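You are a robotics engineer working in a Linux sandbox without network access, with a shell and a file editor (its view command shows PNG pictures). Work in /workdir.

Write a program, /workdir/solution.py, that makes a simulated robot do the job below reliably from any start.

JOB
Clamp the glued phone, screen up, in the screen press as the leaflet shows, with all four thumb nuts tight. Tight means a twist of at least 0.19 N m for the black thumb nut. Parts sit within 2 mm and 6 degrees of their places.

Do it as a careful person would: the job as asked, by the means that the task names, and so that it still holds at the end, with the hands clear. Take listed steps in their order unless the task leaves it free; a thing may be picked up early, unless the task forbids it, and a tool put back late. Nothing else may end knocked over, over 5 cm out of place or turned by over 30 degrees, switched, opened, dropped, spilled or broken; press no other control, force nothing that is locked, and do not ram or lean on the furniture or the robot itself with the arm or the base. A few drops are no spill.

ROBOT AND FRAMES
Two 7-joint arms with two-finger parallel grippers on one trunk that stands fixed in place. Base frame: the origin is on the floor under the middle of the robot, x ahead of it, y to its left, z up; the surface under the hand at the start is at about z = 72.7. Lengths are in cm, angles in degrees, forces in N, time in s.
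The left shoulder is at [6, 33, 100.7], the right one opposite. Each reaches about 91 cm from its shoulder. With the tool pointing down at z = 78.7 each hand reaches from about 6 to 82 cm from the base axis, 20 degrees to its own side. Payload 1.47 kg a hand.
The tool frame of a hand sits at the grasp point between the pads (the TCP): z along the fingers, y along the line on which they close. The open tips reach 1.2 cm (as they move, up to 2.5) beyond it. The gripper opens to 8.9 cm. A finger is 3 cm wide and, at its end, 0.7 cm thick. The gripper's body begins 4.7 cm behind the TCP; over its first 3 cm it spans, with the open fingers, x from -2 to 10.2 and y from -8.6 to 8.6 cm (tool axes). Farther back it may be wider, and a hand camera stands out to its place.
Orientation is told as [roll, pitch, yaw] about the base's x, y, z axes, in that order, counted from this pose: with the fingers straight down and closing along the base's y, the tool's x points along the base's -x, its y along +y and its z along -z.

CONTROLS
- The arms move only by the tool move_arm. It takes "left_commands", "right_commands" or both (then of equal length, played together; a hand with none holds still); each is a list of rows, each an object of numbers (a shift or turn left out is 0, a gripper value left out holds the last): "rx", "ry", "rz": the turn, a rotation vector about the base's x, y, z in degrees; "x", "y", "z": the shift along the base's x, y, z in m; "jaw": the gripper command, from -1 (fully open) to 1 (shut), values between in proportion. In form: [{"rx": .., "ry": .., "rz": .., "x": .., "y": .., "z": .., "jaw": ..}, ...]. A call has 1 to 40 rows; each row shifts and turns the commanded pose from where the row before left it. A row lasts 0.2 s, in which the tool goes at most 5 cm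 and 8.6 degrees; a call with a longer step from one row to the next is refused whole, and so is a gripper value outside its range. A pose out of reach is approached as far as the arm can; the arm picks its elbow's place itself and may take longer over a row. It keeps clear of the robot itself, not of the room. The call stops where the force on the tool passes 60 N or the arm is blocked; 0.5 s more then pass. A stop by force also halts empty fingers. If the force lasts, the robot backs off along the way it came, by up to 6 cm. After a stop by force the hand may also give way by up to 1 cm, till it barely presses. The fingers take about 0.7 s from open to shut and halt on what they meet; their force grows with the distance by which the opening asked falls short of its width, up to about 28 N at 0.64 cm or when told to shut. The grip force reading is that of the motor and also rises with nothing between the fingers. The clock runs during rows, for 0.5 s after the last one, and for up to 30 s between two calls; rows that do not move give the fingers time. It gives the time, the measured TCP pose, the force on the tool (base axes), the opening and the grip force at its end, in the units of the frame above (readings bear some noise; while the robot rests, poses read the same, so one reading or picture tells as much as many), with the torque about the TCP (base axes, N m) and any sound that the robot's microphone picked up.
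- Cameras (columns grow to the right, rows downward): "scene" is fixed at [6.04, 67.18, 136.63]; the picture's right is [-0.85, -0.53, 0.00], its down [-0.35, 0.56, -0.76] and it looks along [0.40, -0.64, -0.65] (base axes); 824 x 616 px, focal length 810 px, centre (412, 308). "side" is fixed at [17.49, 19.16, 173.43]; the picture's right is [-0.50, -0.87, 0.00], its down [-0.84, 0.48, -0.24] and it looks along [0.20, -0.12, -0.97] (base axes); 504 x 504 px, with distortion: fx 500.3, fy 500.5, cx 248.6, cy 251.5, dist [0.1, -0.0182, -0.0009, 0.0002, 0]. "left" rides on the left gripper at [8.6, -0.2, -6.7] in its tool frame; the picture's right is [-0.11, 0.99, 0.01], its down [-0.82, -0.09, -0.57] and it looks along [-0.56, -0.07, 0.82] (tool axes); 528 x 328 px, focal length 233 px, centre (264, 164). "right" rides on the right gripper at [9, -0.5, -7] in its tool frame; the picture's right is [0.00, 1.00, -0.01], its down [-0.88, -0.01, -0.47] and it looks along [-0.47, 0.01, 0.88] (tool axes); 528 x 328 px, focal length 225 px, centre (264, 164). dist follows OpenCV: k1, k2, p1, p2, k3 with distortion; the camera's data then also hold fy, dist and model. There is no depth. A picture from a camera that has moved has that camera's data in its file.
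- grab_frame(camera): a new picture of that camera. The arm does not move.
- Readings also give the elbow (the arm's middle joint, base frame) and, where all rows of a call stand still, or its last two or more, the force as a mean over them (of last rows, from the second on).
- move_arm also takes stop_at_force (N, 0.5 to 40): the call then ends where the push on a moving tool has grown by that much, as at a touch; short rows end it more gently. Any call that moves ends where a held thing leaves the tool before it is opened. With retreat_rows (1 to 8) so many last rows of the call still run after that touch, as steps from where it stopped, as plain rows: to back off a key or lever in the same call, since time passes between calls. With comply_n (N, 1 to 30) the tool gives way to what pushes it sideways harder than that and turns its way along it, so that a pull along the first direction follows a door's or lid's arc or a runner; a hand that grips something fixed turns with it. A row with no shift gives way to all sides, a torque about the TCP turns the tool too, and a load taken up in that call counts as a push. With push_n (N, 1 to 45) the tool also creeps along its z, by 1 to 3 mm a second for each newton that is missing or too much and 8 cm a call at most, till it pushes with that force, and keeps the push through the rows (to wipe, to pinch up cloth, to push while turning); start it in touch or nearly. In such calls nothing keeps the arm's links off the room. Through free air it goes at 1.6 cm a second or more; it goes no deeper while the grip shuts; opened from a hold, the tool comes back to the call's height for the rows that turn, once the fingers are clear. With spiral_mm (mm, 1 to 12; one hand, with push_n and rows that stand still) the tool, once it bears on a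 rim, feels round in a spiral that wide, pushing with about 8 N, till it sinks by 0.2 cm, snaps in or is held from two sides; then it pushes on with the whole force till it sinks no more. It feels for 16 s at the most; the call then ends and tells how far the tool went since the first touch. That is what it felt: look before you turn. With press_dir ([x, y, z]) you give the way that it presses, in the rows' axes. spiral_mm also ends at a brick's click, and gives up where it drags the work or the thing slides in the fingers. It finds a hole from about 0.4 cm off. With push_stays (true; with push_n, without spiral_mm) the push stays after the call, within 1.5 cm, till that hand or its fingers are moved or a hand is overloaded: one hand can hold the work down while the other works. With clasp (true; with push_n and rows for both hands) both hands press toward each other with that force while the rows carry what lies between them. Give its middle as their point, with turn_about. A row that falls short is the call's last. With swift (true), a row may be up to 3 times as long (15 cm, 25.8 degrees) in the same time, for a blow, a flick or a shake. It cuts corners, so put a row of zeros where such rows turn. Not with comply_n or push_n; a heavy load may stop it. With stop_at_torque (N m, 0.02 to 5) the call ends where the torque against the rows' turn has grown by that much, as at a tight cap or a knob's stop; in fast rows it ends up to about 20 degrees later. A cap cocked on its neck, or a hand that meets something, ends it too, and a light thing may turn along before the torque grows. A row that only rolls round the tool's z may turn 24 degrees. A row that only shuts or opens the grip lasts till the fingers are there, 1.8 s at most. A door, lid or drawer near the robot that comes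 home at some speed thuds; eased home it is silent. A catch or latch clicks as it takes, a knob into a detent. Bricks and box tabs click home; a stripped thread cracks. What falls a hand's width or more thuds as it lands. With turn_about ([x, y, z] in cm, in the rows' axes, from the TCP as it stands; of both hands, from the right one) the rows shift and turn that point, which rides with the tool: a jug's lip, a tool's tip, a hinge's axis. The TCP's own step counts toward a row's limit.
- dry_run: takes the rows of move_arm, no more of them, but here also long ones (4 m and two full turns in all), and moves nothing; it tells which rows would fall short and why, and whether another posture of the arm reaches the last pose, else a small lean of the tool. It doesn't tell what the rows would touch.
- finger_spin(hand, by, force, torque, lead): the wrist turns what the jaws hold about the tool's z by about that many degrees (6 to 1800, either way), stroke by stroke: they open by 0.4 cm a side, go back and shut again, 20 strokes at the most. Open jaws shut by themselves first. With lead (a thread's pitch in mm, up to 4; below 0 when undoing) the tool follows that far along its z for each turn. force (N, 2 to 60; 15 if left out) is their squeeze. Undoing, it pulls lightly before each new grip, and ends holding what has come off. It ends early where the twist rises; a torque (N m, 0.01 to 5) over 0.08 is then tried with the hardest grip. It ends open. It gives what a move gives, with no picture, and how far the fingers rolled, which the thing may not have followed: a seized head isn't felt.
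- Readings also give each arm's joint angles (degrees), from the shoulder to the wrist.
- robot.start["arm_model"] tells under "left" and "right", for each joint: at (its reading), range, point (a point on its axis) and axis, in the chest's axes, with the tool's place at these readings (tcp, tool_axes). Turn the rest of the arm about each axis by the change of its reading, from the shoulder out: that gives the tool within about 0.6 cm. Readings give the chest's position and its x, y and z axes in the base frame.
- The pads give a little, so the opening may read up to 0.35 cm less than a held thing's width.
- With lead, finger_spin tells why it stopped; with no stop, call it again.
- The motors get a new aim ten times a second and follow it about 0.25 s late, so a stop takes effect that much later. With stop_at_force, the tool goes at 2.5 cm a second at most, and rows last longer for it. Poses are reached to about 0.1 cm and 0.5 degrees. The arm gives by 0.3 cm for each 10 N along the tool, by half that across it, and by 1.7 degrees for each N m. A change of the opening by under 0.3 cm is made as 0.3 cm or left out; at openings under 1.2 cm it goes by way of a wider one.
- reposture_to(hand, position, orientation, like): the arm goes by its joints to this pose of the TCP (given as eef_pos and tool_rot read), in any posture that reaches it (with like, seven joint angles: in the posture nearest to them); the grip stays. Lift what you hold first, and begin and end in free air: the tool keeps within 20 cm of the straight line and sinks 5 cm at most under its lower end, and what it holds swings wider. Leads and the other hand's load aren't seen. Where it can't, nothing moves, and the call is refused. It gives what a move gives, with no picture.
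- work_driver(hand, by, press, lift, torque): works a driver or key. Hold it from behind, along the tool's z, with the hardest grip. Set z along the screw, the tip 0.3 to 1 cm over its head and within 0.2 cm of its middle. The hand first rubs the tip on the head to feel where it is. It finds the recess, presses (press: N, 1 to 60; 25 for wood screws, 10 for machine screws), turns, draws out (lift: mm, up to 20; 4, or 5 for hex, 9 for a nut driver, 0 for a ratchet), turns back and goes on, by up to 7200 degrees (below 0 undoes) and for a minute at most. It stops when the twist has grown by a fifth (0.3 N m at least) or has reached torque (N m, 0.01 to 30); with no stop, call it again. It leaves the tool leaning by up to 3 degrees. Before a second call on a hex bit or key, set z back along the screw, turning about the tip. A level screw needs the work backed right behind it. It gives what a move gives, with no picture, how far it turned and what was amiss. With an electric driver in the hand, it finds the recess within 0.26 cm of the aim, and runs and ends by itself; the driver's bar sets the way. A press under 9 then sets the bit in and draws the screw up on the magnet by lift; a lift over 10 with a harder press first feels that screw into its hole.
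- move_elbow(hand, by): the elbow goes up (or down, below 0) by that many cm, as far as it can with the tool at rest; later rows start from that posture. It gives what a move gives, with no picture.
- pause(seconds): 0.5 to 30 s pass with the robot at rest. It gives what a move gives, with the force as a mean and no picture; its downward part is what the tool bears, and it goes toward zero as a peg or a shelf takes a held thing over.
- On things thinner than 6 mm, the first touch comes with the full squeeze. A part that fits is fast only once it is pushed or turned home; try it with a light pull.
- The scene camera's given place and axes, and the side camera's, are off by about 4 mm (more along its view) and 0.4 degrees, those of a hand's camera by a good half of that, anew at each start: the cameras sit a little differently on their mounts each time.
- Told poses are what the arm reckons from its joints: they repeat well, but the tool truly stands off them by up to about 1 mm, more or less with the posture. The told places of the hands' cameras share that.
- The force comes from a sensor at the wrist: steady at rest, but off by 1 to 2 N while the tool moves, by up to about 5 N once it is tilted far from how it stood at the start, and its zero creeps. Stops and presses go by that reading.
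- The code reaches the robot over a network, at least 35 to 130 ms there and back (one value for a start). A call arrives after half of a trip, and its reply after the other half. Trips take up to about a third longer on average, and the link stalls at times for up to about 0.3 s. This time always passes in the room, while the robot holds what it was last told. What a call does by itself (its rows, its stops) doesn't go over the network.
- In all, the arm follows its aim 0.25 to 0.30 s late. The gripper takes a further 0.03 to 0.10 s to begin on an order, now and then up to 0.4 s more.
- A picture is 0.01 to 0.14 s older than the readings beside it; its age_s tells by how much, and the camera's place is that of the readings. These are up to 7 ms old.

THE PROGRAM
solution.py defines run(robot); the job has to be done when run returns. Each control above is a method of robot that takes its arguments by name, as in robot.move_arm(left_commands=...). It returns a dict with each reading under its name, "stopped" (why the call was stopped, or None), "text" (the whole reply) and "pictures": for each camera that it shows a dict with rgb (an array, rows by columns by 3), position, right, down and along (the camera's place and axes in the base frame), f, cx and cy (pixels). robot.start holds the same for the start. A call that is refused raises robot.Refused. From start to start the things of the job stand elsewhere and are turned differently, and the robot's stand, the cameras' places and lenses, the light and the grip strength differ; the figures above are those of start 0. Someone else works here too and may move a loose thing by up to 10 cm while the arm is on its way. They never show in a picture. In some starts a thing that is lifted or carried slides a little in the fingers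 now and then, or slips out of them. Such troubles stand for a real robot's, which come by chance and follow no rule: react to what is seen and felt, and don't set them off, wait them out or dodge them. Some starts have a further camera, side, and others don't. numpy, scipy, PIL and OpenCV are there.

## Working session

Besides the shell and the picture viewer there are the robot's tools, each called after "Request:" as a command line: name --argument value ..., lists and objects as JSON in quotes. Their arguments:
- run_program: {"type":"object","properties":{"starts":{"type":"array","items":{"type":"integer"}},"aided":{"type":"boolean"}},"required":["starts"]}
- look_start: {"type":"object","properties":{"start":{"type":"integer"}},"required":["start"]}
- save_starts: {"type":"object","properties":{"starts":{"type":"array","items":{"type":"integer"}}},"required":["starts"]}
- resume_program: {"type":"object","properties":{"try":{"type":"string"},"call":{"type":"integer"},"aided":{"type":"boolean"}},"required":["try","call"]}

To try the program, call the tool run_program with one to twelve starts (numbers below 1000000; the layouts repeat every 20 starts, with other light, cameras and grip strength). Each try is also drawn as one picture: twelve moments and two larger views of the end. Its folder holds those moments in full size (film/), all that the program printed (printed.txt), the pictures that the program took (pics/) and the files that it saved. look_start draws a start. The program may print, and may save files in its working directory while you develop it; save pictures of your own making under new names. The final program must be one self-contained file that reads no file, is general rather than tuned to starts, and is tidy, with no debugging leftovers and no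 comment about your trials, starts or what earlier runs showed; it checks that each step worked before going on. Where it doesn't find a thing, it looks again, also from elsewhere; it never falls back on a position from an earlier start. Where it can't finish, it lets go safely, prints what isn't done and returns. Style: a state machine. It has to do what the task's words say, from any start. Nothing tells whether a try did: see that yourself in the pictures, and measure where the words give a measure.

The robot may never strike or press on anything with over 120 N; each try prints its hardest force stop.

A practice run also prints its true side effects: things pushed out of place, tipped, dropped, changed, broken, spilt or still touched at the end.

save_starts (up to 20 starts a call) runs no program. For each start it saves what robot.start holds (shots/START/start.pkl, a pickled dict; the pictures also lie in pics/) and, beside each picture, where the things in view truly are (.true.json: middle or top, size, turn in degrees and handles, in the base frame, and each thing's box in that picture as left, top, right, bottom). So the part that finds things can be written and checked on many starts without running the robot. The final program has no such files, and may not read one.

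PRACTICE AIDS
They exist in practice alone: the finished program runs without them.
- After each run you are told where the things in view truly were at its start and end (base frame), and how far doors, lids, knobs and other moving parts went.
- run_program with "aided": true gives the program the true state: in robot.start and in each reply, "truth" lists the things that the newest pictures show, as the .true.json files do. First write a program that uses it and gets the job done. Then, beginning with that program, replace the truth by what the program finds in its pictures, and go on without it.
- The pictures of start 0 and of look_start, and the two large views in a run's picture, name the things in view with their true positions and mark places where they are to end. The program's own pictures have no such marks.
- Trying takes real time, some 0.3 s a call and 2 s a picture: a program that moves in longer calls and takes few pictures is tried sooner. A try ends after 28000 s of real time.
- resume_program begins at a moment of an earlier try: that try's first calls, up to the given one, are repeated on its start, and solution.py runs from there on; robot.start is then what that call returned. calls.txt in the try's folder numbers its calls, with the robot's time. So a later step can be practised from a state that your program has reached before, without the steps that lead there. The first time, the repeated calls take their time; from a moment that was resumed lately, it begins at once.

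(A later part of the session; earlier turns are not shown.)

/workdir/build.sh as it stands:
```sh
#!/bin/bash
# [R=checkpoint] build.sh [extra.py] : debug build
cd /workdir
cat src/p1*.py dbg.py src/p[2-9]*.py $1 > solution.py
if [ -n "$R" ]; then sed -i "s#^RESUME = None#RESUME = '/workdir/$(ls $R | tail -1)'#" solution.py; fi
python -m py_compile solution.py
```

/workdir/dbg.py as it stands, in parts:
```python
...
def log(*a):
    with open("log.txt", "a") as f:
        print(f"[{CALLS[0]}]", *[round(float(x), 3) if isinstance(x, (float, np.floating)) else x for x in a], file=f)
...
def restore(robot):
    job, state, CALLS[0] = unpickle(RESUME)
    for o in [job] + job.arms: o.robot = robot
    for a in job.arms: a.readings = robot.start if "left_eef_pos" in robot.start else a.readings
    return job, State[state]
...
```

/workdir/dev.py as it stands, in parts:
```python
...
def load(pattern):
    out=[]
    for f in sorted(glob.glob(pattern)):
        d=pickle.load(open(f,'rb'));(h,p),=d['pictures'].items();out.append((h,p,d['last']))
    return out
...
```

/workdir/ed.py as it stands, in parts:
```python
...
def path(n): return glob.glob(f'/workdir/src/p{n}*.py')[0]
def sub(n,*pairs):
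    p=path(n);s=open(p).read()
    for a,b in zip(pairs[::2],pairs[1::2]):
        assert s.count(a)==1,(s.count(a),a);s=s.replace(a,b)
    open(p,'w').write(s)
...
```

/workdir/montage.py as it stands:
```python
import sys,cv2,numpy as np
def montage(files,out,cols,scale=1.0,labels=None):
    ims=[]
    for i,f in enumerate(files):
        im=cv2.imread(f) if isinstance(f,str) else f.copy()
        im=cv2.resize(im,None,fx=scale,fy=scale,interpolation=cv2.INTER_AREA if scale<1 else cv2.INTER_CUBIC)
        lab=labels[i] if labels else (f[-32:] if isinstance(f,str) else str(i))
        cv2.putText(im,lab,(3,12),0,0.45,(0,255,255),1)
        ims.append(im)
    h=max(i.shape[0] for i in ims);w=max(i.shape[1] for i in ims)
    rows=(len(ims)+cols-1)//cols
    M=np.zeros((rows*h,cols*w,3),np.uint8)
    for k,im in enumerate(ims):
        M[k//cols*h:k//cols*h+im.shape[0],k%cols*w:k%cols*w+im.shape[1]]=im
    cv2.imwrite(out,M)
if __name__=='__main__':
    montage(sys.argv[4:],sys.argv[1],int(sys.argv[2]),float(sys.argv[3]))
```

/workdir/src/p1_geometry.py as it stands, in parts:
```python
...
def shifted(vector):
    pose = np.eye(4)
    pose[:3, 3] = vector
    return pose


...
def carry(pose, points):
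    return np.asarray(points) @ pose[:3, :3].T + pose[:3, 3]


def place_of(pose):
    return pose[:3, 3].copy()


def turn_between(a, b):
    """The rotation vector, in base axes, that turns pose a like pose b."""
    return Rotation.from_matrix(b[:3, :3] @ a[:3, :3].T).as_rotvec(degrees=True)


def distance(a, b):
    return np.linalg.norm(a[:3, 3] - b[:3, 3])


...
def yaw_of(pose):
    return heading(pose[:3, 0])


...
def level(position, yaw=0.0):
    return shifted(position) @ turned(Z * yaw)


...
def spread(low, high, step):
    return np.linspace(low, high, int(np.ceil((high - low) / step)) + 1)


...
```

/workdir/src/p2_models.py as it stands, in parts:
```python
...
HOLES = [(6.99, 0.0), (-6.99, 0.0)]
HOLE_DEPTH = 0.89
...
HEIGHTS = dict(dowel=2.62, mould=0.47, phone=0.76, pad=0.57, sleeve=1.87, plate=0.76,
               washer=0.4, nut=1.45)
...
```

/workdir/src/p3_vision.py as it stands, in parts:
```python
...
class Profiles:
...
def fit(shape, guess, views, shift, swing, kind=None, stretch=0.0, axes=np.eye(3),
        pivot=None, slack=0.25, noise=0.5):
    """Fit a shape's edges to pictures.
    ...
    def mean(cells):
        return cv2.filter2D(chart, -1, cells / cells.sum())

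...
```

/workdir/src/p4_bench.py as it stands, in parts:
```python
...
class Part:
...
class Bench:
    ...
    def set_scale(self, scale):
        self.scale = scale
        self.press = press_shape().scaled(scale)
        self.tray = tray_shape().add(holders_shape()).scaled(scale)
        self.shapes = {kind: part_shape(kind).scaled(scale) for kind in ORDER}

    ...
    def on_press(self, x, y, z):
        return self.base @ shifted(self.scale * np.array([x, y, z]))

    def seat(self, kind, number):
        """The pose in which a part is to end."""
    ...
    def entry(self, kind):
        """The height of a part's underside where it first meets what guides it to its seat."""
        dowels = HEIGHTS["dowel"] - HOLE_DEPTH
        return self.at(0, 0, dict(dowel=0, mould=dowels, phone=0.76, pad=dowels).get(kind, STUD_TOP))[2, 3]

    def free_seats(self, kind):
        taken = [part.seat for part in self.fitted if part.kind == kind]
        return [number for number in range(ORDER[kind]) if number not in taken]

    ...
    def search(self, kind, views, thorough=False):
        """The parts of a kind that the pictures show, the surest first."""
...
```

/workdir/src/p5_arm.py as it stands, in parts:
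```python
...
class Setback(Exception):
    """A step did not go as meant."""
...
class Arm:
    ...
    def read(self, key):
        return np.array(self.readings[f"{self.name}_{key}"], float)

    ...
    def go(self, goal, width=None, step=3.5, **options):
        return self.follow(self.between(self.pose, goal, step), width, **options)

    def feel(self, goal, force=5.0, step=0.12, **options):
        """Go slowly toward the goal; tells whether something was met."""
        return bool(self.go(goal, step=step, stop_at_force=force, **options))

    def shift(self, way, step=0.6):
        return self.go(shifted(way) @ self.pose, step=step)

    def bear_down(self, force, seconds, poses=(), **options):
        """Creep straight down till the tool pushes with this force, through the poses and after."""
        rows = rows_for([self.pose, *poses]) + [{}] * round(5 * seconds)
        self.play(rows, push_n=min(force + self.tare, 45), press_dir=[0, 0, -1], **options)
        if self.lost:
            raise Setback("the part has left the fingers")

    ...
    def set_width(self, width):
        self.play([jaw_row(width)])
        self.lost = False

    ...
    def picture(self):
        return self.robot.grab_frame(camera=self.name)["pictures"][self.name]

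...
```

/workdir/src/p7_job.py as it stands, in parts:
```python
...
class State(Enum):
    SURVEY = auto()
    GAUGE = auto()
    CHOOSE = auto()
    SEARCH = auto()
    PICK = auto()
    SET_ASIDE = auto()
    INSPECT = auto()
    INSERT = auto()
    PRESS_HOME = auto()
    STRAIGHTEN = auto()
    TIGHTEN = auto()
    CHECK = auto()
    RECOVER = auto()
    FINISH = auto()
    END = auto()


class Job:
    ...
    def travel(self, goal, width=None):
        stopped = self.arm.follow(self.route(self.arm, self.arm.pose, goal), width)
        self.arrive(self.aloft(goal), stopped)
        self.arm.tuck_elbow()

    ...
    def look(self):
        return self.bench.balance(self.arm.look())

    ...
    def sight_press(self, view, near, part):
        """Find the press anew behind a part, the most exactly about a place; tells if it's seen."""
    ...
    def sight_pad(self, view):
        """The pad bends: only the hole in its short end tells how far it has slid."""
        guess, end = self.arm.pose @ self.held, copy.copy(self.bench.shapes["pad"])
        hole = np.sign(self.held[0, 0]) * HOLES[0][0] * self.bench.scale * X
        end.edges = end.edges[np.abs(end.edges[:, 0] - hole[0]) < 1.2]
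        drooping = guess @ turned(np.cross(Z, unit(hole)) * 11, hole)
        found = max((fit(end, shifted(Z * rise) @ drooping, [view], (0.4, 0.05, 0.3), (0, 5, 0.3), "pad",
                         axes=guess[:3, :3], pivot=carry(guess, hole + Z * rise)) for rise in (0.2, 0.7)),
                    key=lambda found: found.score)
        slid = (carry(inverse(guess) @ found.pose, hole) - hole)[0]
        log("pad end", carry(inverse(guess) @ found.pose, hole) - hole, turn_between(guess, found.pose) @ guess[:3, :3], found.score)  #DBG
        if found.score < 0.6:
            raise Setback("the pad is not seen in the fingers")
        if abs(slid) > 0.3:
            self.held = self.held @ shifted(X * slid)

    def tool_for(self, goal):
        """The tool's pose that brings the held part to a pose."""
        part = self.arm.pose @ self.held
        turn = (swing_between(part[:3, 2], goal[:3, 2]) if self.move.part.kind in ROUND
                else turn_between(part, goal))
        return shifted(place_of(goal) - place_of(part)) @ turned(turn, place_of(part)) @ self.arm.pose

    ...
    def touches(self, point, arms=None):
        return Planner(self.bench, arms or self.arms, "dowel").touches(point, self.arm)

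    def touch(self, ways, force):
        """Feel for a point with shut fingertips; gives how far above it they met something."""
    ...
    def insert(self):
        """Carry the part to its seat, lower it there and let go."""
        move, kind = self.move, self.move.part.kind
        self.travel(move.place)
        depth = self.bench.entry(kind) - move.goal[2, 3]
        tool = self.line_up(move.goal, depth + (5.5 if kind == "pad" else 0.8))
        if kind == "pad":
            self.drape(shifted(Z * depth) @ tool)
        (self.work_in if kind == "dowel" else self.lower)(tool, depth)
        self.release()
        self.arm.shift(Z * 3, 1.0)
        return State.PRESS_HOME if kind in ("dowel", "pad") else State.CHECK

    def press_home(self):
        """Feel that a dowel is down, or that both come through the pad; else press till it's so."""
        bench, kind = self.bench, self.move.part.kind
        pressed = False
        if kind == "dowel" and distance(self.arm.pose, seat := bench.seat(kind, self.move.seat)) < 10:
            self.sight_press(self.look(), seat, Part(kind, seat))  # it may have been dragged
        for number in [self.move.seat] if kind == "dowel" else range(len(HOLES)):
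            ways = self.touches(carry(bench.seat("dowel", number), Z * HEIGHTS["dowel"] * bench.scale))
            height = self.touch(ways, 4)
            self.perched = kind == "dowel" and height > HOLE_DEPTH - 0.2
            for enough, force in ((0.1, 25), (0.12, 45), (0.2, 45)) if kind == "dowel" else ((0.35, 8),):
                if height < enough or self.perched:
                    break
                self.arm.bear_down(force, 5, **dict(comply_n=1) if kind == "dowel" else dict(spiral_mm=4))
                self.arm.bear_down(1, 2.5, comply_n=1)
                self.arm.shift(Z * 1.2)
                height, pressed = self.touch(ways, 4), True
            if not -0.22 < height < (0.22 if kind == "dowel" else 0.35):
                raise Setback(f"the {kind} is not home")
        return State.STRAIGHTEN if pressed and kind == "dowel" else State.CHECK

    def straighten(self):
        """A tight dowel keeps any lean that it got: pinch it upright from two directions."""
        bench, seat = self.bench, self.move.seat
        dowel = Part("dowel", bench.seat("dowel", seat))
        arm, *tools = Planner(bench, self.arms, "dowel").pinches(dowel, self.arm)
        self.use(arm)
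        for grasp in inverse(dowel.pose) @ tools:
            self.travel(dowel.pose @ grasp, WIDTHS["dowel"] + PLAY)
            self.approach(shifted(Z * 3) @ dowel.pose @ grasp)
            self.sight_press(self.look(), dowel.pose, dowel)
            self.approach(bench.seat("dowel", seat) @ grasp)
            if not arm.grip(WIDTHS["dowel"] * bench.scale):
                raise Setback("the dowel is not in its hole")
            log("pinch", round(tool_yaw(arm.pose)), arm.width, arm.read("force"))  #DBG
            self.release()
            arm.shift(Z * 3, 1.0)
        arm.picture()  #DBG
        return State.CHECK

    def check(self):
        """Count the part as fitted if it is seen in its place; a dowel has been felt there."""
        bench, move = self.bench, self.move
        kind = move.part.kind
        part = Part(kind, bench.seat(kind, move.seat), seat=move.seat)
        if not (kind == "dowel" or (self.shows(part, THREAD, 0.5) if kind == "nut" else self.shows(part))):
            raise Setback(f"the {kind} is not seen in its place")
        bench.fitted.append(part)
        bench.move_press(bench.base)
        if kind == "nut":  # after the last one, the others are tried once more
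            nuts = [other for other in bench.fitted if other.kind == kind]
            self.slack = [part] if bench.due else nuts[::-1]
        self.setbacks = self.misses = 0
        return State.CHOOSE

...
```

```bash
cd /workdir && python - <<'EOF'
import glob,re,numpy as np
np.set_printoptions(precision=2,suppress=True,sign=' ',floatmode='fixed')
def arr(l,i): return np.array(re.findall(r'\[([^\]]*)\]',l)[i].split(),float)
rows=[]
for f in sorted(glob.glob('runs/04[6-7]_*/log.txt')+glob.glob('runs/051_*/log.txt')):
    L=open(f).read().split('\n'); on=None; held=None
    for l in L:
        if 'check mould' in l: cm=arr(l,1)[:2]; cy=arr(l,2)[2]
        if 'MOVE' in l: 
            on=' phone ' in l and 'seat None' not in l
            if on:
                yaw=float(re.search(r'yaw/lean \[([^\]]*)\]',l).group(1).split()[2]); arm=l.split()[3][0]; ok=[];bad=[]; H=[]
                a=np.radians((yaw+90)%180-90); R=np.array([[np.cos(a),np.sin(a)],[-np.sin(a),np.cos(a)]])
        if not on: continue
        if '] held' in l: H.append(np.r_[arr(l,1),arr(l,2)])
        if ' entry' in l or ' spiral' in l:
            v=arr(l,1); depth=float(l.split('depth')[1].split()[0])
            (ok if v[2]<depth-0.09 else bad).append(R@v[:2])
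        if 'check phone' in l:
            print(f.split('/')[1],arm,'%3d'%yaw,'%2d %2d'%(len(ok),len(bad)),np.mean(ok,0),'mould',R@cm,'%5.2f'%cy,'phone',R@arr(l,1)[:2],'%5.2f'%arr(l,2)[2],'held',np.sum(H,0)[[0,1,5]]); on=False
            rows.append(np.r_[np.mean(ok,0),R@cm,cy,R@arr(l,1)[:2],arr(l,2)[2]])
print(np.corrcoef(np.array(rows).T))
EOF
```

```text
046_start161 l 175  1  0 [ 0.01 -0.05] mould [ 0.06 -0.07] -0.09 phone [ 0.02 -0.06] -0.17 held [ 0.03  0.02  0.14]
046_start163 l  14  1  0 [ 0.00 -0.06] mould [ 0.07  0.08] -0.04 phone [ 0.08 -0.03] -0.11 held [ 0.00  0.03 -0.23]
046_start164 l   7  1  0 [ 0.09  0.02] mould [ 0.02  0.04]  0.33 phone [ 0.17 -0.01]  0.16 held [ 0.03  0.06 -0.03]
046_start165 r 167  1  0 [ 0.00  0.00] mould [ 0.07  0.02] -0.04 phone [-0.10  0.03]  0.05 held [ 0.00  0.02  0.04]
046_start167 l 182  1  0 [ 0.04  0.06] mould [-0.04  0.01]  0.21 phone [-0.02  0.05] -0.01 held [ 0.02  0.02 -0.19]
046_start168 r 175  7  5 [ 0.02  0.01] mould [-0.01 -0.01] -0.17 phone [-0.09 -0.16] -0.03 held [ 0.01 -0.02  0.03]
046_start169 l  10  1  0 [-0.01 -0.05] mould [ 0.10 -0.03] -0.06 phone [ 0.07 -0.06]  0.07 held [-0.02 -0.02 -0.02]
046_start170 l   4  1  0 [-0.00 -0.05] mould [ 0.10 -0.04] -0.03 phone [ 0.00  0.00] -0.09 held [ 0.02  0.00 -0.21]
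046_start173 l 172  1  0 [ 0.05 -0.02] mould [ 0.11 -0.00] -0.03 phone [-0.05 -0.03]  0.07 held [ 0.08 -0.02 -0.21]
046_start174 l 166 10  4 [ 0.07  0.01] mould [ 0.05  0.02]  0.03 phone [ 0.00  0.07]  0.64 held [-0.03  0.01 -0.01]
046_start176 l 359  1  0 [ 0.04 -0.01] mould [-0.01  0.05]  0.04 phone [ 0.11 -0.03]  0.04 held [ 0.04 -0.02  0.09]
046_start179 r 189 10  4 [ 0.01 -0.01] mould [ 0.01 -0.01] -0.04 phone [-0.11 -0.02]  0.72 held [-0.02  0.03 -0.17]
047_start163 l  14  1 13 [-0.37 -0.00] mould [ 0.01  0.07] -0.37 phone [-0.02 -0.08]  0.10 held [ 0.00  0.03 -0.02]
047_start167 l 182  9  5 [-0.03 -0.07] mould [-0.03  0.00] -0.02 phone [-0.19 -0.11]  0.56 held [ 0.02  0.00  0.17]
047_start200 r 180  1  5 [ 0.04 -0.10] mould [-0.04 -0.10] -0.14 phone [-0.08  0.10]  0.07 held [ 0.05  0.03 -0.04]
047_start202 l 359  2 12 [-0.10  0.16] mould [ 0.03 -0.06]  0.02 phone [ 0.17  0.16]  0.23 held [ 0.00  0.04  0.08]
047_start206 l 358  1  3 [-0.00  0.08] mould [ 0.02  0.09]  0.07 phone [ 0.18  0.01] -0.31 held [ 0.01  0.01 -0.04]
047_start211 r 173  9  5 [-0.06 -0.01] mould [ 0.01  0.01]  0.09 phone [-0.08 -0.11] -0.17 held [-0.01  0.00 -0.20]
047_start212 l  11  1 10 [-0.14 -0.00] mould [ 0.00  0.06]  0.07 phone [ 0.13 -0.03] -0.13 held [ 0.01 -0.04 -0.06]
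047_start214 l 166  1  0 [ 0.06 -0.06] mould [ 0.08 -0.07] -0.01 phone [ 0.02 -0.04]  0.11 held [ 0.04  0.00  0.16]
047_start215 l 173  2 12 [-0.11  0.23] mould [ 0.02  0.07]  0.01 phone [-0.20  0.19] -0.01 held [ 0.01 -0.01  0.56]
047_start217 l 174  1  1 [ 0.06 -0.00] mould [-0.02 -0.08]  0.03 phone [ 0.03  0.05] -0.02 held [ 0.04  0.04  0.01]
047_start218 l 173  4  0 [ 0.07  0.04] mould [ 0.02  0.04]  0.05 phone [-0.06  0.04]  0.14 held [ 0.01 -0.04  0.07]
047_start219 r 188  1 13 [ 0.20 -0.10] mould [-0.06 -0.02]  0.04 phone [-0.03  0.05]  1.00 held [ 0.03 -0.01 -0.03]
051_start221 l 175 10  4 [-0.09 -0.04] mould [ 0.03 -0.04] -0.13 phone [-0.16 -0.15]  0.16 held [-0.01  0.02  0.24]
051_start223 l  14  1 13 [ 0.17  0.31] mould [ 0.08 -0.06] -0.08 phone [ 0.10  0.10]  0.60 held [ 0.00 -0.04 -0.20]
051_start224 l   7  1 13 [-0.09 -0.18] mould [ 0.05 -0.09] -0.03 phone [ 0.18 -0.16]  0.21 held [ 0.01  0.01  0.12]
051_start225 r 167  1  0 [ 0.06 -0.03] mould [-0.06  0.07]  0.13 phone [-0.05 -0.05]  0.01 held [ 0.04 -0.02 -0.05]
051_start227 l 182  1  0 [-0.01 -0.06] mould [ 0.04 -0.09] -0.11 phone [-0.11 -0.10]  0.04 held [ 0.07  0.01  0.07]
051_start228 r 175  1  0 [-0.00 -0.08] mould [-0.04  0.09] -0.09 phone [-0.11 -0.04]  0.06 held [ 0.02  0.01 -0.23]
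051_start229 l  10  1 13 [-0.15 -0.16] mould [-0.04 -0.04]  0.05 phone [ 0.17 -0.10]  0.57 held [ 0.01 -0.03  0.03]
051_start230 l   3  1 13 [-0.38  0.29] mould [ 0.05  0.08]  0.09 phone [-0.26  0.14] -0.29 held [ 0.09  0.01 -0.22]
051_start233 l 172  1  2 [ 0.11  0.06] mould [-0.07  0.04]  0.09 phone [ 0.03 -0.11] -0.20 held [ 0.03 -0.02 -0.04]
051_start234 l 167  1  0 [ 0.06  0.05] mould [-0.05 -0.01] -0.51 phone [-0.08  0.07]  0.17 held [ 0.00  0.00  0.03]
051_start236 l 359  6  8 [-0.10 -0.01] mould [ 0.11 -0.03] -0.34 phone [ 0.07 -0.01]  1.37 held [ 0.00 -0.05 -0.11]
051_start239 r 188  1  0 [-0.02  0.00] mould [-0.00 -0.02] -0.25 phone [-0.02  0.00]  0.03 held [ 0.00  0.00  0.07]
[[ 1.00 -0.14 -0.16 -0.24  0.21  0.17  0.05  0.17]
 [-0.14  1.00  0.14  0.30  0.09 -0.18  0.66 -0.16]
 [-0.16  0.14  1.00 -0.18 -0.10  0.14  0.05  0.06]
 [-0.24  0.30 -0.18  1.00  0.24 -0.14  0.09 -0.29]
 [ 0.21  0.09 -0.10  0.24  1.00  0.20  0.07 -0.23]
 [ 0.17 -0.18  0.14 -0.14  0.20  1.00 -0.10  0.09]
 [ 0.05  0.66  0.05  0.09  0.07 -0.10  1.00  0.06]
 [ 0.17 -0.16  0.06 -0.29 -0.23  0.09  0.06  1.00]]
```

```bash
cd /workdir && cat > x_tmp.py <<'EOF'
def run(robot):
    arm = Arm(robot, "left")
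    arm.set_width(0)
    top = arm.pose
    arm.picture()
    for way in ([0.1, 0.35, 0],):
        arm.feel(shifted(-Z * 7) @ top, 4, 0.3)
        print("touch", place_of(arm.pose), arm.read("force"))
        arm.bear_down(4, 1.0)
        print("bear", place_of(arm.pose), arm.read("force"))
        arm.bear_down(4, 1.0, [shifted(np.array(way) * s) @ arm.pose for s in np.linspace(0, 1, 9)[1:]])
        print("drag", place_of(arm.pose), arm.read("force"))
        arm.go(top)
        arm.picture()
EOF
./build.sh x_tmp.py
```

```text
(no output)
```

Request:
resume_program --try "055_start258" --call 308

```text
start 258: the program ran to its end; ended at 581 s after 7 calls; force stops 0; side effects: none; picture: runs/058_start258/film.png
truly, at the start (base frame, cm): brass dowel middle [54.6, -22.8, 75.9], turned -17.0 degrees; brass dowel middle [36.1, 1.1, 75.9], turned -136.0 degrees; blue mould middle [48.9, 5.6, 75.7], turned 66.0 degrees; glued phone middle [51.5, 13.2, 75.7], turned -108.0 degrees; foam pad middle [52.5, 23.2, 75.6], turned -97.0 degrees; clear pressure plate middle [48.7, -37.8, 76.3], turned 148.0 degrees; red stop sleeve middle [55.5, -17.3, 75.5], turned -37.0 degrees; white washer middle [38.4, -17.3, 75.5], turned 96.0 degrees; red stop sleeve middle [30.8, 8.4, 74.7], turned 19.0 degrees; white washer middle [37.7, -23.4, 75.5], turned -113.0 degrees; red stop sleeve middle [59.9, 0.9, 75.5], turned 150.0 degrees; white washer middle [37.0, -29.5, 75.5], turned 106.0 degrees; red stop sleeve middle [41.7, 29.6, 74.7], turned -67.0 degrees; white washer middle [36.3, -35.7, 75.5], turned 78.0 degrees; black thumb nut middle [30.6, -26.7, 75.3], turned -87.0 degrees; black thumb nut middle [36.7, -40.4, 75.3], turned 3.0 degrees
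truly, at the end (base frame, cm): brass dowel middle [54.9, -8.4, 76.4], turned 38.0 degrees; blue mould middle [47.7, -7.4, 76.3], turned 83.0 degrees; glued phone middle [47.8, -7.5, 76.8], turned -97.0 degrees; foam pad middle [47.7, -7.4, 77.5], turned -98.0 degrees; clear pressure plate middle [48.7, -37.8, 76.3], turned 148.0 degrees; red stop sleeve middle [55.5, -17.3, 75.5], turned -37.0 degrees; white washer middle [38.4, -17.3, 75.5], turned 96.0 degrees; red stop sleeve middle [30.8, 8.4, 74.7], turned 19.0 degrees; white washer middle [37.7, -23.4, 75.5], turned -113.0 degrees; red stop sleeve middle [59.9, 0.9, 75.5], turned 150.0 degrees; white washer middle [37.0, -29.5, 75.5], turned 106.0 degrees; red stop sleeve middle [41.7, 29.6, 74.7], turned -67.0 degrees; white washer middle [36.3, -35.7, 75.5], turned 78.0 degrees; black thumb nut middle [30.6, -26.7, 75.3], turned -87.0 degrees; black thumb nut middle [36.7, -40.4, 75.3], turned 3.0 degrees; black thumb nut middle [55.9, -27.5, 75.3], turned 39.0 degrees
touch [55.12 -8.31 80.74] [-0.3  0.   0.9]
bear [55.08 -8.43 80.71] [-0.2  0.6  4.4]
drag [55.13 -8.08 80.64] [-0.4 -0.1  4.3]
```

```bash
cd /workdir && python montage.py tmp/m.png 2 1.2 $(ls -t runs/058_start258/pics/*_left.png | head -2 | sort)
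```

```text
(no output)
```

View /workdir/tmp/m.png

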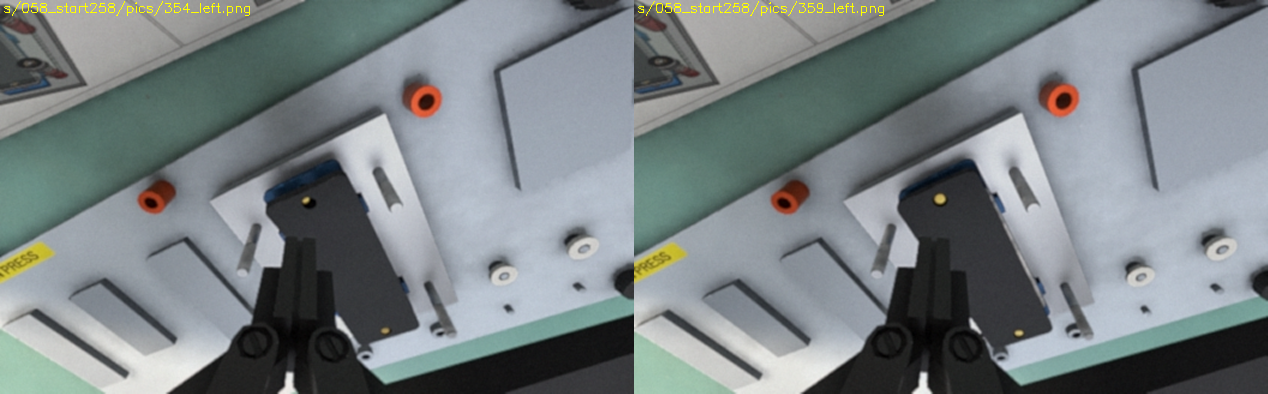

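```bash
cd /workdir && cat > t85.py <<'EOF'
exec(open('dev.py').read())
ims=[];labs=[]
for f in ['047_start212/v0320','047_start212/v0326']+['047_start200/'+os.path.basename(x)[:-4] for x in sorted(glob.glob('runs/047_start200/v0*.pkl')) if 0]:
    (h,p,rd),=load(f'runs/{f}.pkl'); ims.append(p['rgb'][...,::-1].copy()); labs.append(f)
montage(ims,'tmp/m.png',2,1.4,labs)
EOF
python t85.py
```

```text
(no output)
```

View /workdir/tmp/m.png

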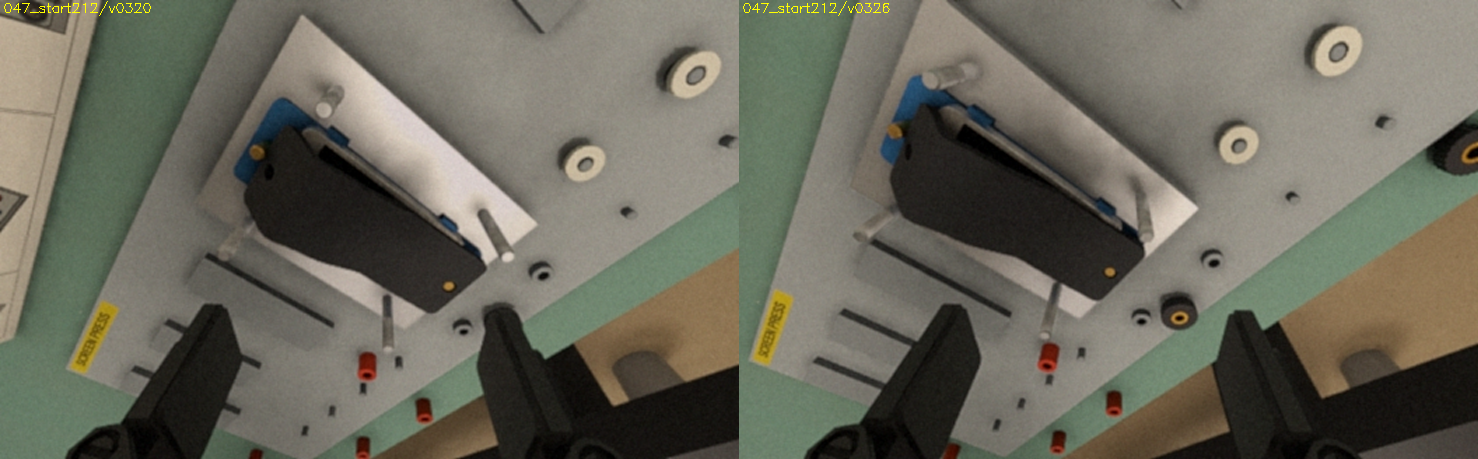

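```bash
cd /workdir && cat ed.py && cat > e61.py <<'EOF'
from ed import *
sub(7,'''    STRAIGHTEN = auto()
''','''    STRAIGHTEN = auto()
    BED = auto()
''')
sub(7,'''        guess, end = self.arm.pose @ self.held, copy.copy(self.bench.shapes["pad"])
        hole = np.sign(self.held[0, 0]) * HOLES[0][0] * self.bench.scale * X
        end.edges = end.edges[np.abs(end.edges[:, 0] - hole[0]) < 1.2]
''','''        guess = self.arm.pose @ self.held
        hole, end = self.bench.pad_end(int(self.held[0, 0] < 0), 1.2)
''')
sub(7,'''    def tool_for(self, goal):
''','''    def sight_hole(self, number):
        """The way from a hole of the pad to its dowel, on which that end of the pad lies."""
        bench, (hole, end) = self.bench, self.bench.pad_end(number, 3.0)
        self.travel(self.arm.pose)
        view = self.look()
        self.sight_press(view, bench.seat("dowel", number), Part("pad", bench.seat("pad", 0)))
        pad = level([*bench.base[:2, 3], bench.entry("pad")], yaw_of(bench.base))
        found = fit(end, pad, [view], (0.4, 0.4, 0.03), (2, 3, 2), "pad", axes=pad[:3, :3], pivot=carry(pad, hole))
        log("hole", number, carry(found.pose, hole) - carry(pad, hole), turn_between(pad, found.pose), found.score)  #DBG
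        if found.score < 0.6:
            raise Setback("the pad's end is not seen on its dowel")
        return (carry(pad, hole) - carry(found.pose, hole)) * [1, 1, 0]

    def tool_for(self, goal):
''')
sub(7,'''        return State.PRESS_HOME if kind in ("dowel", "pad") else State.CHECK
''','''        return dict(dowel=State.PRESS_HOME, pad=State.BED).get(kind, State.CHECK)
''')
s=open('src/p7_job.py').read()
a=s.index('    def press_home(self):'); b=s.index('    def straighten(self):')
s=s[:a]+'''    def press_home(self):
        """Feel that a dowel is down in its hole; else press till it is."""
        bench, number = self.bench, self.move.seat
        if distance(self.arm.pose, seat := bench.seat("dowel", number)) < 10:
            self.sight_press(self.look(), seat, Part("dowel", seat))  # it may have been dragged
        ways = self.touches(bench.dowel_top(number))
        height, pressed = self.touch(ways, 4), False
        self.perched = height > HOLE_DEPTH - 0.2
        for enough, force in (0.1, 25), (0.12, 45), (0.2, 45):
            if height < enough or self.perched:
                break
            self.arm.bear_down(force, 5, comply_n=1)
            self.arm.bear_down(1, 2.5, comply_n=1)
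            self.arm.shift(Z * 1.2)
            height, pressed = self.touch(ways, 4), True
        if abs(height) > 0.22:
            raise Setback("the dowel is not home")
        return State.STRAIGHTEN if pressed else State.CHECK

'''+s[b:]
s=s.replace('''    def check(self):
''','''    def bed(self):
        """Feel that both dowels come through the pad; slide an end that lies on one till it drops."""
        for number in range(len(HOLES)):
            for _ in range(5):
                if self.touch(self.touches(self.bench.dowel_top(number)), 4) < 0.3:
                    break
                way = self.sight_hole(number)
                self.touch(self.touches(self.bench.dowel_top(number)), 4)
                self.arm.bear_down(4, 1.0, [shifted(way * share) @ self.arm.pose for share in spread(0, 1, 0.12)])
                self.arm.shift(Z * 1.2)
            else:
                raise Setback("the pad does not drop over a dowel")
        return State.CHECK

    def check(self):
''')
open('src/p7_job.py','w').write(s)
sub(4,'''    def free_seats(self, kind):
''','''    def dowel_top(self, number):
        return place_of(self.on_press(*HOLES[number], HEIGHTS["dowel"] - HOLE_DEPTH))

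    def pad_end(self, number, reach):
        """The place in the pad of one of its holes, and the pad's shape within reach of it."""
        hole, end = HOLES[number][0] * self.scale * X, copy.copy(self.shapes["pad"])
        end.edges = end.edges[np.abs(end.edges[:, 0] - hole[0]) < reach]
        return hole, end

    def free_seats(self, kind):
''')
EOF
python e61.py && sed -n 1,111p src/p2_models.py | sed -n 60,111p; grep -n "def spread" -A4 src/p1_geometry.py; for r in 051_start223 051_start225 051_start221 051_start228 047_start212; do grep -A14 "MOVE pad" runs/$r/log.txt | grep "MOVE\|STATE INSERT" | head -2 | cut -c1-120; done
```

```text
import glob
def path(n): return glob.glob(f'/workdir/src/p{n}*.py')[0]
def sub(n,*pairs):
    p=path(n);s=open(p).read()
    for a,b in zip(pairs[::2],pairs[1::2]):
        assert s.count(a)==1,(s.count(a),a);s=s.replace(a,b)
    open(p,'w').write(s)
def span(n,a,b,new):
    p=path(n);s=open(p).read();assert s.count(a)==1,(s.count(a),a);i=s.index(a);j=s.index(b,i+1) if b else len(s)
    open(p,'w').write(s[:i]+new+s[j:])

    def add(self, other, offset=(0, 0, 0), scale=1.0):
        edges, solids = other.edges.copy(), other.solids.copy()
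        for rows in (edges, solids):
            rows[:, :6] *= np.resize(scale, 6)
            rows[:, :3] += offset
        self.edges = np.vstack([self.edges, edges])
        self.solids = np.vstack([self.solids, solids])
        self.cloud = np.vstack([self.cloud, other.cloud * scale + offset])
        return self

    def scaled(self, scale):
        return Shape().add(self, scale=scale)

    @property
    def middle(self):
        return (self.cloud.min(0) + self.cloud.max(0)) / 2

    def hides(self, points, eye, grow=-0.01):
        """Which of the points the shape covers, seen from the eye."""
        hidden = np.zeros(len(points), bool)
        ray = eye - points + 1e-9
        for solid in self.solids[self.solids[:, 7] == 0]:
            start, half = points - solid[:3], solid[3:6] + grow
            a, b = (-half - start) / ray, (half - start) / ray
            enter = np.maximum(np.minimum(a, b).max(1), 0)
            leave = np.minimum(np.maximum(a, b).min(1), 1)
            if solid[6]:
                square = (ray[:, :2] ** 2).sum(1)
                nearest = -(start[:, :2] * ray[:, :2]).sum(1) / square
                chord = nearest ** 2 - ((start[:, :2] ** 2).sum(1) - half[0] ** 2) / square
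                chord = np.sqrt(np.maximum(chord, 0))
                enter = np.maximum(enter, nearest - chord)
                leave = np.minimum(leave, nearest + chord)
            hidden |= enter < leave
        return hidden

    def edges_from(self, eye, focal):
        """Points and steps of the edges that a camera at the eye sees."""
        edges = self.edges
        look = eye - edges[:, :3]
        face, side = (look * edges[:, 6:9]).sum(1), (look * edges[:, 9:12]).sum(1)
        mark = (edges[:, 6:9] == edges[:, 9:12]).all(1)
        apart = edges[:, 12] * side * focal / (look ** 2).sum(1) > 3
        seen = [edges[(face * side < 0) | ((face > 0) & (mark | apart)), :6]]
        for x, y, z, radius, _, half in self.solids[self.solids[:, 6] > 0, :6]:
            toward = (eye - [x, y, z]) * [1, 1, 0]
            cosine = radius / max(np.linalg.norm(toward), 1e-6)
            count = int(2 * half / 0.15)
            if cosine < 0.9 and count:
                heights = np.outer(((np.arange(count) + 0.5) * 2 / count - 1) * half, Z)
                for sine in np.sqrt(1 - cosine ** 2) * np.array([-1, 1]):
98:def spread(low, high, step):
99-    return np.linspace(low, high, int(np.ceil((high - low) / step)) + 1)
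100-
101-
102-def lattice(*axes):
[307] MOVE pad left 1.534 relays 0 [54.08 24.48 75.56] yaw/lean [194.   0. 194.   0.] seat 0
[319] STATE INSERT 526.4 14:38:14
[222] MOVE pad left 4.14 relays 0 [67.9  12.2  73.83] yaw/lean [167.  10. 167.  10.] seat 0
[234] STATE INSERT 453.7 14:33:53
[376] MOVE pad left 3.135 relays 0 [73.17 25.03 75.57] yaw/lean [175.  20. 174.  20.] seat 0
[388] STATE INSERT 691.6 14:41:18
[273] MOVE pad right 1.924 relays 0 [53.91 10.77 75.37] yaw/lean [175.   0. 175.   0.] seat 0
[285] STATE INSERT 554.9 14:36:13
[269] MOVE pad left 1.418 relays 0 [55.39 22.66 74.43] yaw/lean [191.   0. 191.   0.] seat 0
[350] MOVE pad right 1.226 relays 0 [59.81 -5.62 76.86] yaw/lean [194.   8. 191.   0.] seat 0
```

```bash
cd /workdir && cat > x_bed.py <<'EOF'

def resume(robot):
    job, state = restore(robot)
    job.bench.set_scale(job.bench.scale)
    errors = [(0, 0.3), (-0.35, 0), (0.3, -0.5), (-0.3, 0.6), (0.5, 0.1)]
    old = job.line_up
    def lu(goal, height):
        tool = old(goal, height)
        log("INJECT", errors[0])
        return shifted(job.bench.base[:3, :2] @ errors[0]) @ tool
    job.line_up = lu
    old_choose = job.choose
    def choose():
        if job.bench.due == "sleeve":
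            errors.pop(0)
            if not errors: return State.END
            pad = job.bench.fitted.pop(); job.bench.loose.append(Part("pad", pad.pose))
        return old_choose()
    job.choose = choose
    global checkpoint
    checkpoint = lambda *a: None
    job.state = state
    job.run()
EOF
R='runs/051_start225/c0234*' ./build.sh x_bed.py
```

```text
(no output)
```

Request:
resume_program --try "051_start225" --call 234

```text
start 225: the program ran to its end; ended at 1659 s after 622 calls; force stops 0; side effects: none; picture: runs/059_start225/film.png
truly, at the start (base frame, cm): brass dowel middle [73.6, -16.8, 72.5], turned 77.0 degrees; brass dowel middle [49.9, -7.8, 74.2], turned 165.0 degrees; blue mould middle [65.2, -4.9, 74.1], turned 73.0 degrees; glued phone middle [65.5, 4.0, 74.1], turned 88.0 degrees; foam pad middle [67.8, 12.1, 74.0], turned -103.0 degrees; clear pressure plate middle [60.5, -41.0, 74.8], turned 143.0 degrees; red stop sleeve middle [54.6, 4.0, 73.8], turned 102.0 degrees; white washer middle [50.5, -24.5, 73.9], turned -106.0 degrees; red stop sleeve middle [47.5, 12.3, 73.1], turned -72.0 degrees; white washer middle [49.2, -30.2, 73.9], turned 74.0 degrees; red stop sleeve middle [41.2, -14.8, 73.1], turned -43.0 degrees; white washer middle [47.8, -35.9, 73.9], turned -83.0 degrees; red stop sleeve middle [50.2, 20.8, 73.1], turned 96.0 degrees; white washer middle [46.5, -41.6, 73.9], turned 69.0 degrees; black thumb nut middle [60.7, -27.7, 73.6], turned 8.0 degrees; black thumb nut middle [37.2, -47.9, 72.9], turned 73.0 degrees
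truly, at the end (base frame, cm): brass dowel middle [66.9, -17.9, 74.7], turned -148.0 degrees; brass dowel middle [53.7, -14.7, 74.7], turned 121.0 degrees; blue mould middle [60.3, -16.3, 74.6], turned 76.0 degrees; glued phone middle [60.4, -16.3, 75.1], turned -104.0 degrees; foam pad middle [59.1, -16.1, 76.1], turned -103.0 degrees; clear pressure plate middle [60.5, -41.0, 74.8], turned 143.0 degrees; red stop sleeve middle [54.6, 4.0, 73.8], turned 102.0 degrees; white washer middle [50.5, -24.5, 73.9], turned -106.0 degrees; red stop sleeve middle [47.5, 12.3, 73.1], turned -72.0 degrees; white washer middle [49.2, -30.2, 73.9], turned 74.0 degrees; red stop sleeve middle [41.2, -14.8, 73.1], turned -43.0 degrees; white washer middle [47.8, -35.9, 73.9], turned -83.0 degrees; red stop sleeve middle [50.2, 20.8, 73.1], turned 96.0 degrees; white washer middle [46.5, -41.6, 73.9], turned 69.0 degrees; black thumb nut middle [60.7, -27.7, 73.6], turned 8.0 degrees; black thumb nut middle [37.2, -47.9, 72.9], turned 73.0 degrees
bed: the pad's end is not seen on its dowel
bed: the pad's end is not seen on its dowel
bed: the pad's end is not seen on its dowel
bed: the pad's end is not seen on its dowel
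bed: the pad's end is not seen on its dowel
Not done: 1 x pad to fit, 4 x sleeve to fit, 1 x plate to fit, 4 x washer to fit, 4 x nut to fit.
```

```bash
cd /workdir && grep -v "stop: \|STATE\|presence\|seen \[\|tuck\|down \[\|grip\|dry\|lookout\|\] press\|sunk" runs/059_start225/log.txt | cut -c1-130
```

```text
[236] pad end [-0.08 -0.02  0.4 ] [ 0.02 12.18 -0.16] 0.936
[239] pad end [-0.09 -0.01  0.42] [ 0.01 11.46 -0.1 ] 0.878
[239] INJECT (0, 0.3)
[246] entry [ 0.01 -0.02  0.16] [-0.12 -0.07 -0.24] depth 0.467 [-0.7  0.9  3.7] 475.9
[254] touch right [ 0.06 -0.06  0.09] -160.0 0.0
[258] touch right [0.02 0.05 0.09] -160.0 0.0
[261] check pad [ 0.11 -0.08  0.  ] [-0.84  1.27 -0.54] 0.929 513.1
[262] MOVE pad right 1.304 relays 0 [ 60.27 -16.27  75.58] yaw/lean [167.   0. 167.   0.] seat 0
[278] pad end [-0.18  0.04  0.58] [-0.01 11.46  0.06] 0.933
[281] pad end [-0.17  0.02  0.59] [-0.01 11.77  0.06] 0.914
[281] INJECT (-0.35, 0)
[290] entry [-0.    0.04 -0.02] [-0.1   0.02  0.04] depth 0.467 [-0.6 -0.3  3.7] 561.3
[296] touch right [0.06 0.1  0.1 ] -160.0 0.0
[300] touch right [0.09 0.12 0.1 ] -160.0 0.0
[303] check pad [-0.01 -0.04  0.  ] [-0.99  0.91 -0.68] 0.919 590.4
[304] MOVE pad right 1.304 relays 0 [ 60.25 -16.27  75.58] yaw/lean [167.   0. 167.   0.] seat 0
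[321] pad end [-0.07 -0.03  0.84] [-0.02 10.56  0.21] 0.941
[324] pad end [-0.02 -0.01  0.83] [-0.01 10.41  0.09] 0.929
[324] INJECT (0.3, -0.5)
[338] entry [ 0.02  0.04 -0.01] [ 0.08 -0.12  0.2 ] depth 0.467 [-1.5 -1.2  4.6] 642.3
[344] touch right [ 0.04 -0.02  0.58] -160.0 0.0
[346] hole 0 [ 0.39 -0.45  0.01] [-0.29 -3.7  -0.74] 0.86
[350] touch right [0.08 0.01 0.57] -160.0 0.0
[354] touch right [0.1  0.05 0.56] -160.0 0.0
[356] hole 0 [ 0.42 -0.02 -0.02] [ 4.85 -0.04 -0.76] 0.878
[360] touch right [-0.03 -0.06  0.08] -160.0 0.0
[364] touch right [-0.03  0.01  0.09] -160.0 0.0
[368] touch right [0.01 0.07 0.09] -160.0 0.0
[371] check pad [-0.09 -0.08  0.  ] [-1.65  1.77 -0.72] 0.873 716.8
[372] MOVE pad right 1.304 relays 0 [ 60.26 -16.28  75.58] yaw/lean [167.   0. 167.   0.] seat 0
[388] pad end [-0.23  0.06  0.84] [-0.02 11.81  0.21] 0.957
[391] pad end [-0.26  0.05  0.78] [-0.02 12.48  0.26] 0.959
[391] INJECT (-0.3, 0.6)
[405] entry [ 0.    0.07 -0.  ] [-0.03  0.32 -0.06] depth 0.467 [-1.3 -0.4  3.3] 766.6
[411] touch right [0.05 0.05 0.57] -160.0 0.0
[413] hole 0 [ 0.81  0.47 -0.  ] [ 1.48 -0.36 -0.79] 0.86
[417] touch right [ 0.1  -0.02  0.57] -160.0 0.0
[421] touch right [0.05 0.07 0.07] -160.0 0.0
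[425] touch right [-0.02  0.11  0.56] -160.0 0.0
[427] hole 1 [-0.42  0.21  0.  ] [-0.24  0.77  1.77] 0.561
[427] SETBACK the pad's end is not seen on its dowel 
[450] again [0.07 0.05 0.  ] -0.04 0.85 0
[450] stock pad [ 59.09 -15.78  75.83] t2 q0.82
[450] stock nut [ 52.38 -51.78  72.77] t0 q1.00 [ 37.25 -47.91  72.77] t0 q1.00 [44.55 -2.15 72.77] t0 q0.98 [ 60.78 -27.67  73.51
[450] stock plate [ 60.54 -40.93  73.69] t3 q0.84
[450] stock sleeve [47.58 12.37 72.98] t0 q0.99 [ 41.25 -14.82  72.98] t0 q0.99 [54.64  4.12 73.71] t0 q0.98
[450] stock washer [ 50.49 -24.51  73.75] t0 q0.90 [ 47.87 -35.91  73.75] t0 q0.87 [ 46.55 -41.64  73.75] t0 q0.86 [ 49.28 -30.23 
[453] MOVE pad right 1.299 relays 0 [ 59.09 -15.78  75.83] yaw/lean [167.  -2. 167.   0.] seat 0
[469] pad end [-0.13  0.    0.36] [ 0.01 10.39 -0.14] 0.832
[472] pad end [-0.11 -0.02  0.38] [ 0.01 10.17 -0.11] 0.938
[472] INJECT (-0.3, 0.6)
[482] entry [0.05 0.04 0.17] [-0.01 -0.03 -0.01] depth 0.467 [-0.9 -0.5  3.1] 917.8
[488] touch right [ 0.09 -0.05  0.58] -160.0 0.0
[490] hole 0 [ 0.62  0.53 -0.  ] [ 1.12  1.87 -0.78] 0.781
[494] touch right [-0.07 -0.11  0.57] -160.0 0.0
[498] touch right [ 0.03 -0.01  0.65] -160.0 0.0
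[500] hole 0 [0.64 0.08 0.01] [-0.98  0.63 -0.52] 0.824
[504] touch right [-0.02  0.05  0.6 ] -160.0 0.0
[508] touch right [-0.04  0.05  0.56] -160.0 0.0
[510] hole 0 [0.57 0.13 0.  ] [-0.61  1.29  2.26] 0.735
[514] touch right [ 0.06 -0.02  0.1 ] -160.0 0.0
[518] touch right [ 0.01 -0.    0.09] -160.0 0.0
[522] touch right [0.01 0.06 0.57] -160.0 0.0
[524] hole 1 [-1.71  0.11  0.01] [-0.1   0.71  0.4 ] 0.982
[528] touch right [0.06 0.   0.57] -160.0 0.0
[532] touch right [ 0.02 -0.01  0.59] -160.0 0.0
[534] hole 1 [-0.45  0.06  0.01] [-0.5   1.86  1.31] 0.582
[534] SETBACK the pad's end is not seen on its dowel 
[557] again [-0.05  0.02  0.  ] -0.125 0.777 0
[557] stock pad [ 59.13 -15.94  75.85] t2 q0.80
[557] stock nut [ 37.23 -47.9   72.77] t0 q1.00 [ 52.33 -51.8   72.77] t0 q1.00 [44.54 -2.12 72.77] t0 q0.96 [ 60.77 -27.69  73.51
[557] stock plate [ 60.53 -40.95  73.7 ] t3 q0.90
[557] stock sleeve [50.23 20.97 72.98] t0 q0.98 [54.61  4.11 73.71] t0 q0.98 [ 41.2  -14.79  72.98] t0 q0.95 [47.54 12.38 72.98] t
[557] stock washer [ 46.54 -41.58  73.75] t0 q0.77 [ 50.48 -24.47  73.75] t0 q0.76 [ 49.26 -30.22  73.75] t0 q0.75 [ 47.86 -35.88 
[560] MOVE pad right 1.3 relays 0 [ 59.13 -15.94  75.85] yaw/lean [167.  -2. 167.   0.] seat 0
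[576] pad end [-0.18  0.01  0.41] [ 0.01  9.57 -0.13] 0.89
[579] pad end [-0.17  0.03  0.44] [ 0.01 10.15 -0.08] 0.913
[579] INJECT (-0.3, 0.6)
[586] entry [ 0.02 -0.02  0.07] [-0.29  0.06 -0.14] depth 0.467 [-1.1 -0.5  5.2] 1127.1
[593] touch right [0.11 0.01 0.58] -160.0 0.0
[595] hole 0 [ 0.89  0.41 -0.  ] [ 1.49 -3.18 -1.6 ] 0.883
[599] touch right [ 0.05 -0.03  0.58] -160.0 0.0
[603] touch right [0.06 0.09 0.58] -160.0 0.0
[605] hole 0 [ 0.65  0.08 -0.  ] [ 1.22 -3.43 -1.79] 0.777
[609] touch right [ 0.   -0.    0.57] -160.0 0.0
[613] touch right [-0.02  0.06  0.08] -160.0 0.0
[617] touch right [ 0.03 -0.01  0.58] -160.0 0.0
[619] hole 1 [-1.3   0.67  0.01] [-0.44  0.7  -0.06] 0.992
[623] touch right [-0.03 -0.01  0.58] -160.0 0.0
[627] touch right [-0.04  0.07  0.59] -160.0 0.0
[629] hole 1 [-1.15  0.39  0.02] [-0.22  3.02  0.27] 0.977
[633] touch right [0.01 0.04 0.59] -160.0 0.0
[637] touch right [-0.03  0.05  0.59] -160.0 0.0
[639] hole 1 [-0.46  0.22  0.01] [-0.53  2.12  0.91] 0.558
[639] SETBACK the pad's end is not seen on its dowel 
[662] again [0.07 0.03 0.  ] -0.107 0.855 0
[662] stock pad [ 59.16 -15.81  75.92] t3 q0.82
[662] stock nut [ 52.33 -51.81  72.77] t0 q1.00 [ 37.23 -47.94  72.77] t0 q1.00 [ 60.78 -27.72  73.51] t0 q0.96 [44.56 -2.15 72.77
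[662] stock plate [ 60.54 -40.94  73.68] t3 q0.94
[662] stock sleeve [54.64  4.11 73.71] t0 q0.99 [47.58 12.37 72.98] t0 q0.97 [ 41.22 -14.84  72.98] t0 q0.95 [50.28 20.95 72.98] t
[662] stock washer [ 50.5  -24.5   73.75] t0 q0.85 [ 46.54 -41.64  73.75] t0 q0.83 [ 47.86 -35.9   73.75] t0 q0.81 [ 49.27 -30.25 
[665] MOVE pad right 10.679 relays 1 [ 59.16 -15.81  75.92] yaw/lean [167.  -3. 167.   0.] seat None
[676] pad end [-0.18  0.04  0.41] [-0.03  9.83  0.27] 0.91
[679] pad end [-0.17  0.06  0.43] [-0.03 11.56  0.28] 0.995
[679] INJECT (-0.3, 0.6)
[684] MOVE pad right 1.34 relays 0 [64.03 -4.56 73.83] yaw/lean [167.   0. 167.   0.] seat 0
[698] pad end [-0.01 -0.03  0.59] [ 0.02  9.98 -0.18] 0.894
[701] pad end [-0.    0.01  0.58] [ 0.   10.81 -0.05] 0.974
[701] INJECT (-0.3, 0.6)
[708] entry [ 0.05  0.01 -0.01] [-0.44  0.31  0.01] depth 0.467 [-1.  -0.2  4.5] 1367.1
[714] touch right [ 0.12 -0.02  0.58] -160.0 0.0
[716] hole 0 [ 0.82  0.49 -0.  ] [-0.49 -5.24 -1.11] 0.813
[720] touch right [0.06 0.17 0.58] -160.0 0.0
[724] touch right [0.04 0.05 0.61] -160.0 0.0
[726] hole 0 [ 0.63  0.07 -0.  ] [-0.19  1.12 -0.65] 0.792
[730] touch right [ 0.09 -0.04  0.62] -160.0 0.0
[734] touch right [0.02 0.02 0.55] -160.0 0.0
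[736] hole 0 [ 0.61  0.08 -0.01] [-0.24  0.88 -0.46] 0.794
[740] touch right [0.14 0.08 0.08] -160.0 0.0
[744] touch right [0.07 0.07 0.06] -160.0 0.0
[748] touch right [0.02 0.02 0.59] -160.0 0.0
[750] hole 1 [-0.92  0.2   0.01] [-0.42  1.01  0.29] 0.588
[750] SETBACK the pad's end is not seen on its dowel 
[773] again [0.07 0.04 0.  ] -0.069 0.838 0
[773] stock pad [ 58.55 -15.89  75.8 ] t2 q0.86
[773] stock nut [ 52.33 -51.75  72.77] t0 q1.00 [ 37.24 -47.9   72.77] t0 q1.00 [44.57 -2.15 72.77] t0 q1.00 [ 60.76 -27.68  73.51
[773] stock plate [ 60.52 -40.97  73.69] t3 q0.90
[773] stock sleeve [ 41.27 -14.81  72.98] t0 q0.98 [54.66  4.11 73.71] t0 q0.97 [47.59 12.37 72.98] t0 q0.97
[773] stock washer [ 50.5  -24.53  73.75] t0 q0.92 [ 46.56 -41.64  73.75] t0 q0.86 [ 47.88 -35.91  73.75] t0 q0.84 [ 49.28 -30.23 
[776] MOVE pad right 2.046 relays 0 [ 58.55 -15.89  75.8 ] yaw/lean [166.   8. 167.  10.] seat 0
[792] pad end [-0.13  0.02  0.53] [-0.01 11.25  0.14] 0.926
[795] pad end [-0.14 -0.02  0.49] [-0.01 13.85  0.11] 0.854
[795] INJECT (-0.3, 0.6)
[809] entry [-0.    0.02  0.12] [-0.32 -0.06 -0.16] depth 0.467 [-0.7  1.2  3.1] 1560.5
[816] touch right [0.1  0.01 0.54] -160.0 0.0
[818] hole 0 [0.8  0.44 0.  ] [ 0.53 -4.83 -1.76] 0.861
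[822] touch right [0.08 0.03 0.56] -160.0 0.0
[826] touch right [0.03 0.06 0.6 ] -160.0 0.0
[828] hole 0 [0.63 0.07 0.01] [-0.84 -0.26 -0.51] 0.818
[832] touch right [0.1  0.03 0.59] -160.0 0.0
[836] touch right [0.02 0.04 0.1 ] -160.0 0.0
[840] touch right [0.03 0.13 0.57] -160.0 0.0
[842] hole 1 [-1.37  0.33  0.01] [0.16 1.18 0.51] 0.985
[846] touch right [ 0.03 -0.    0.56] -160.0 0.0
[850] touch right [-0.03  0.04  0.58] -160.0 0.0
[852] hole 1 [-0.36  0.01  0.  ] [0.01 1.45 1.11] 0.596
[852] SETBACK the pad's end is not seen on its dowel 
```

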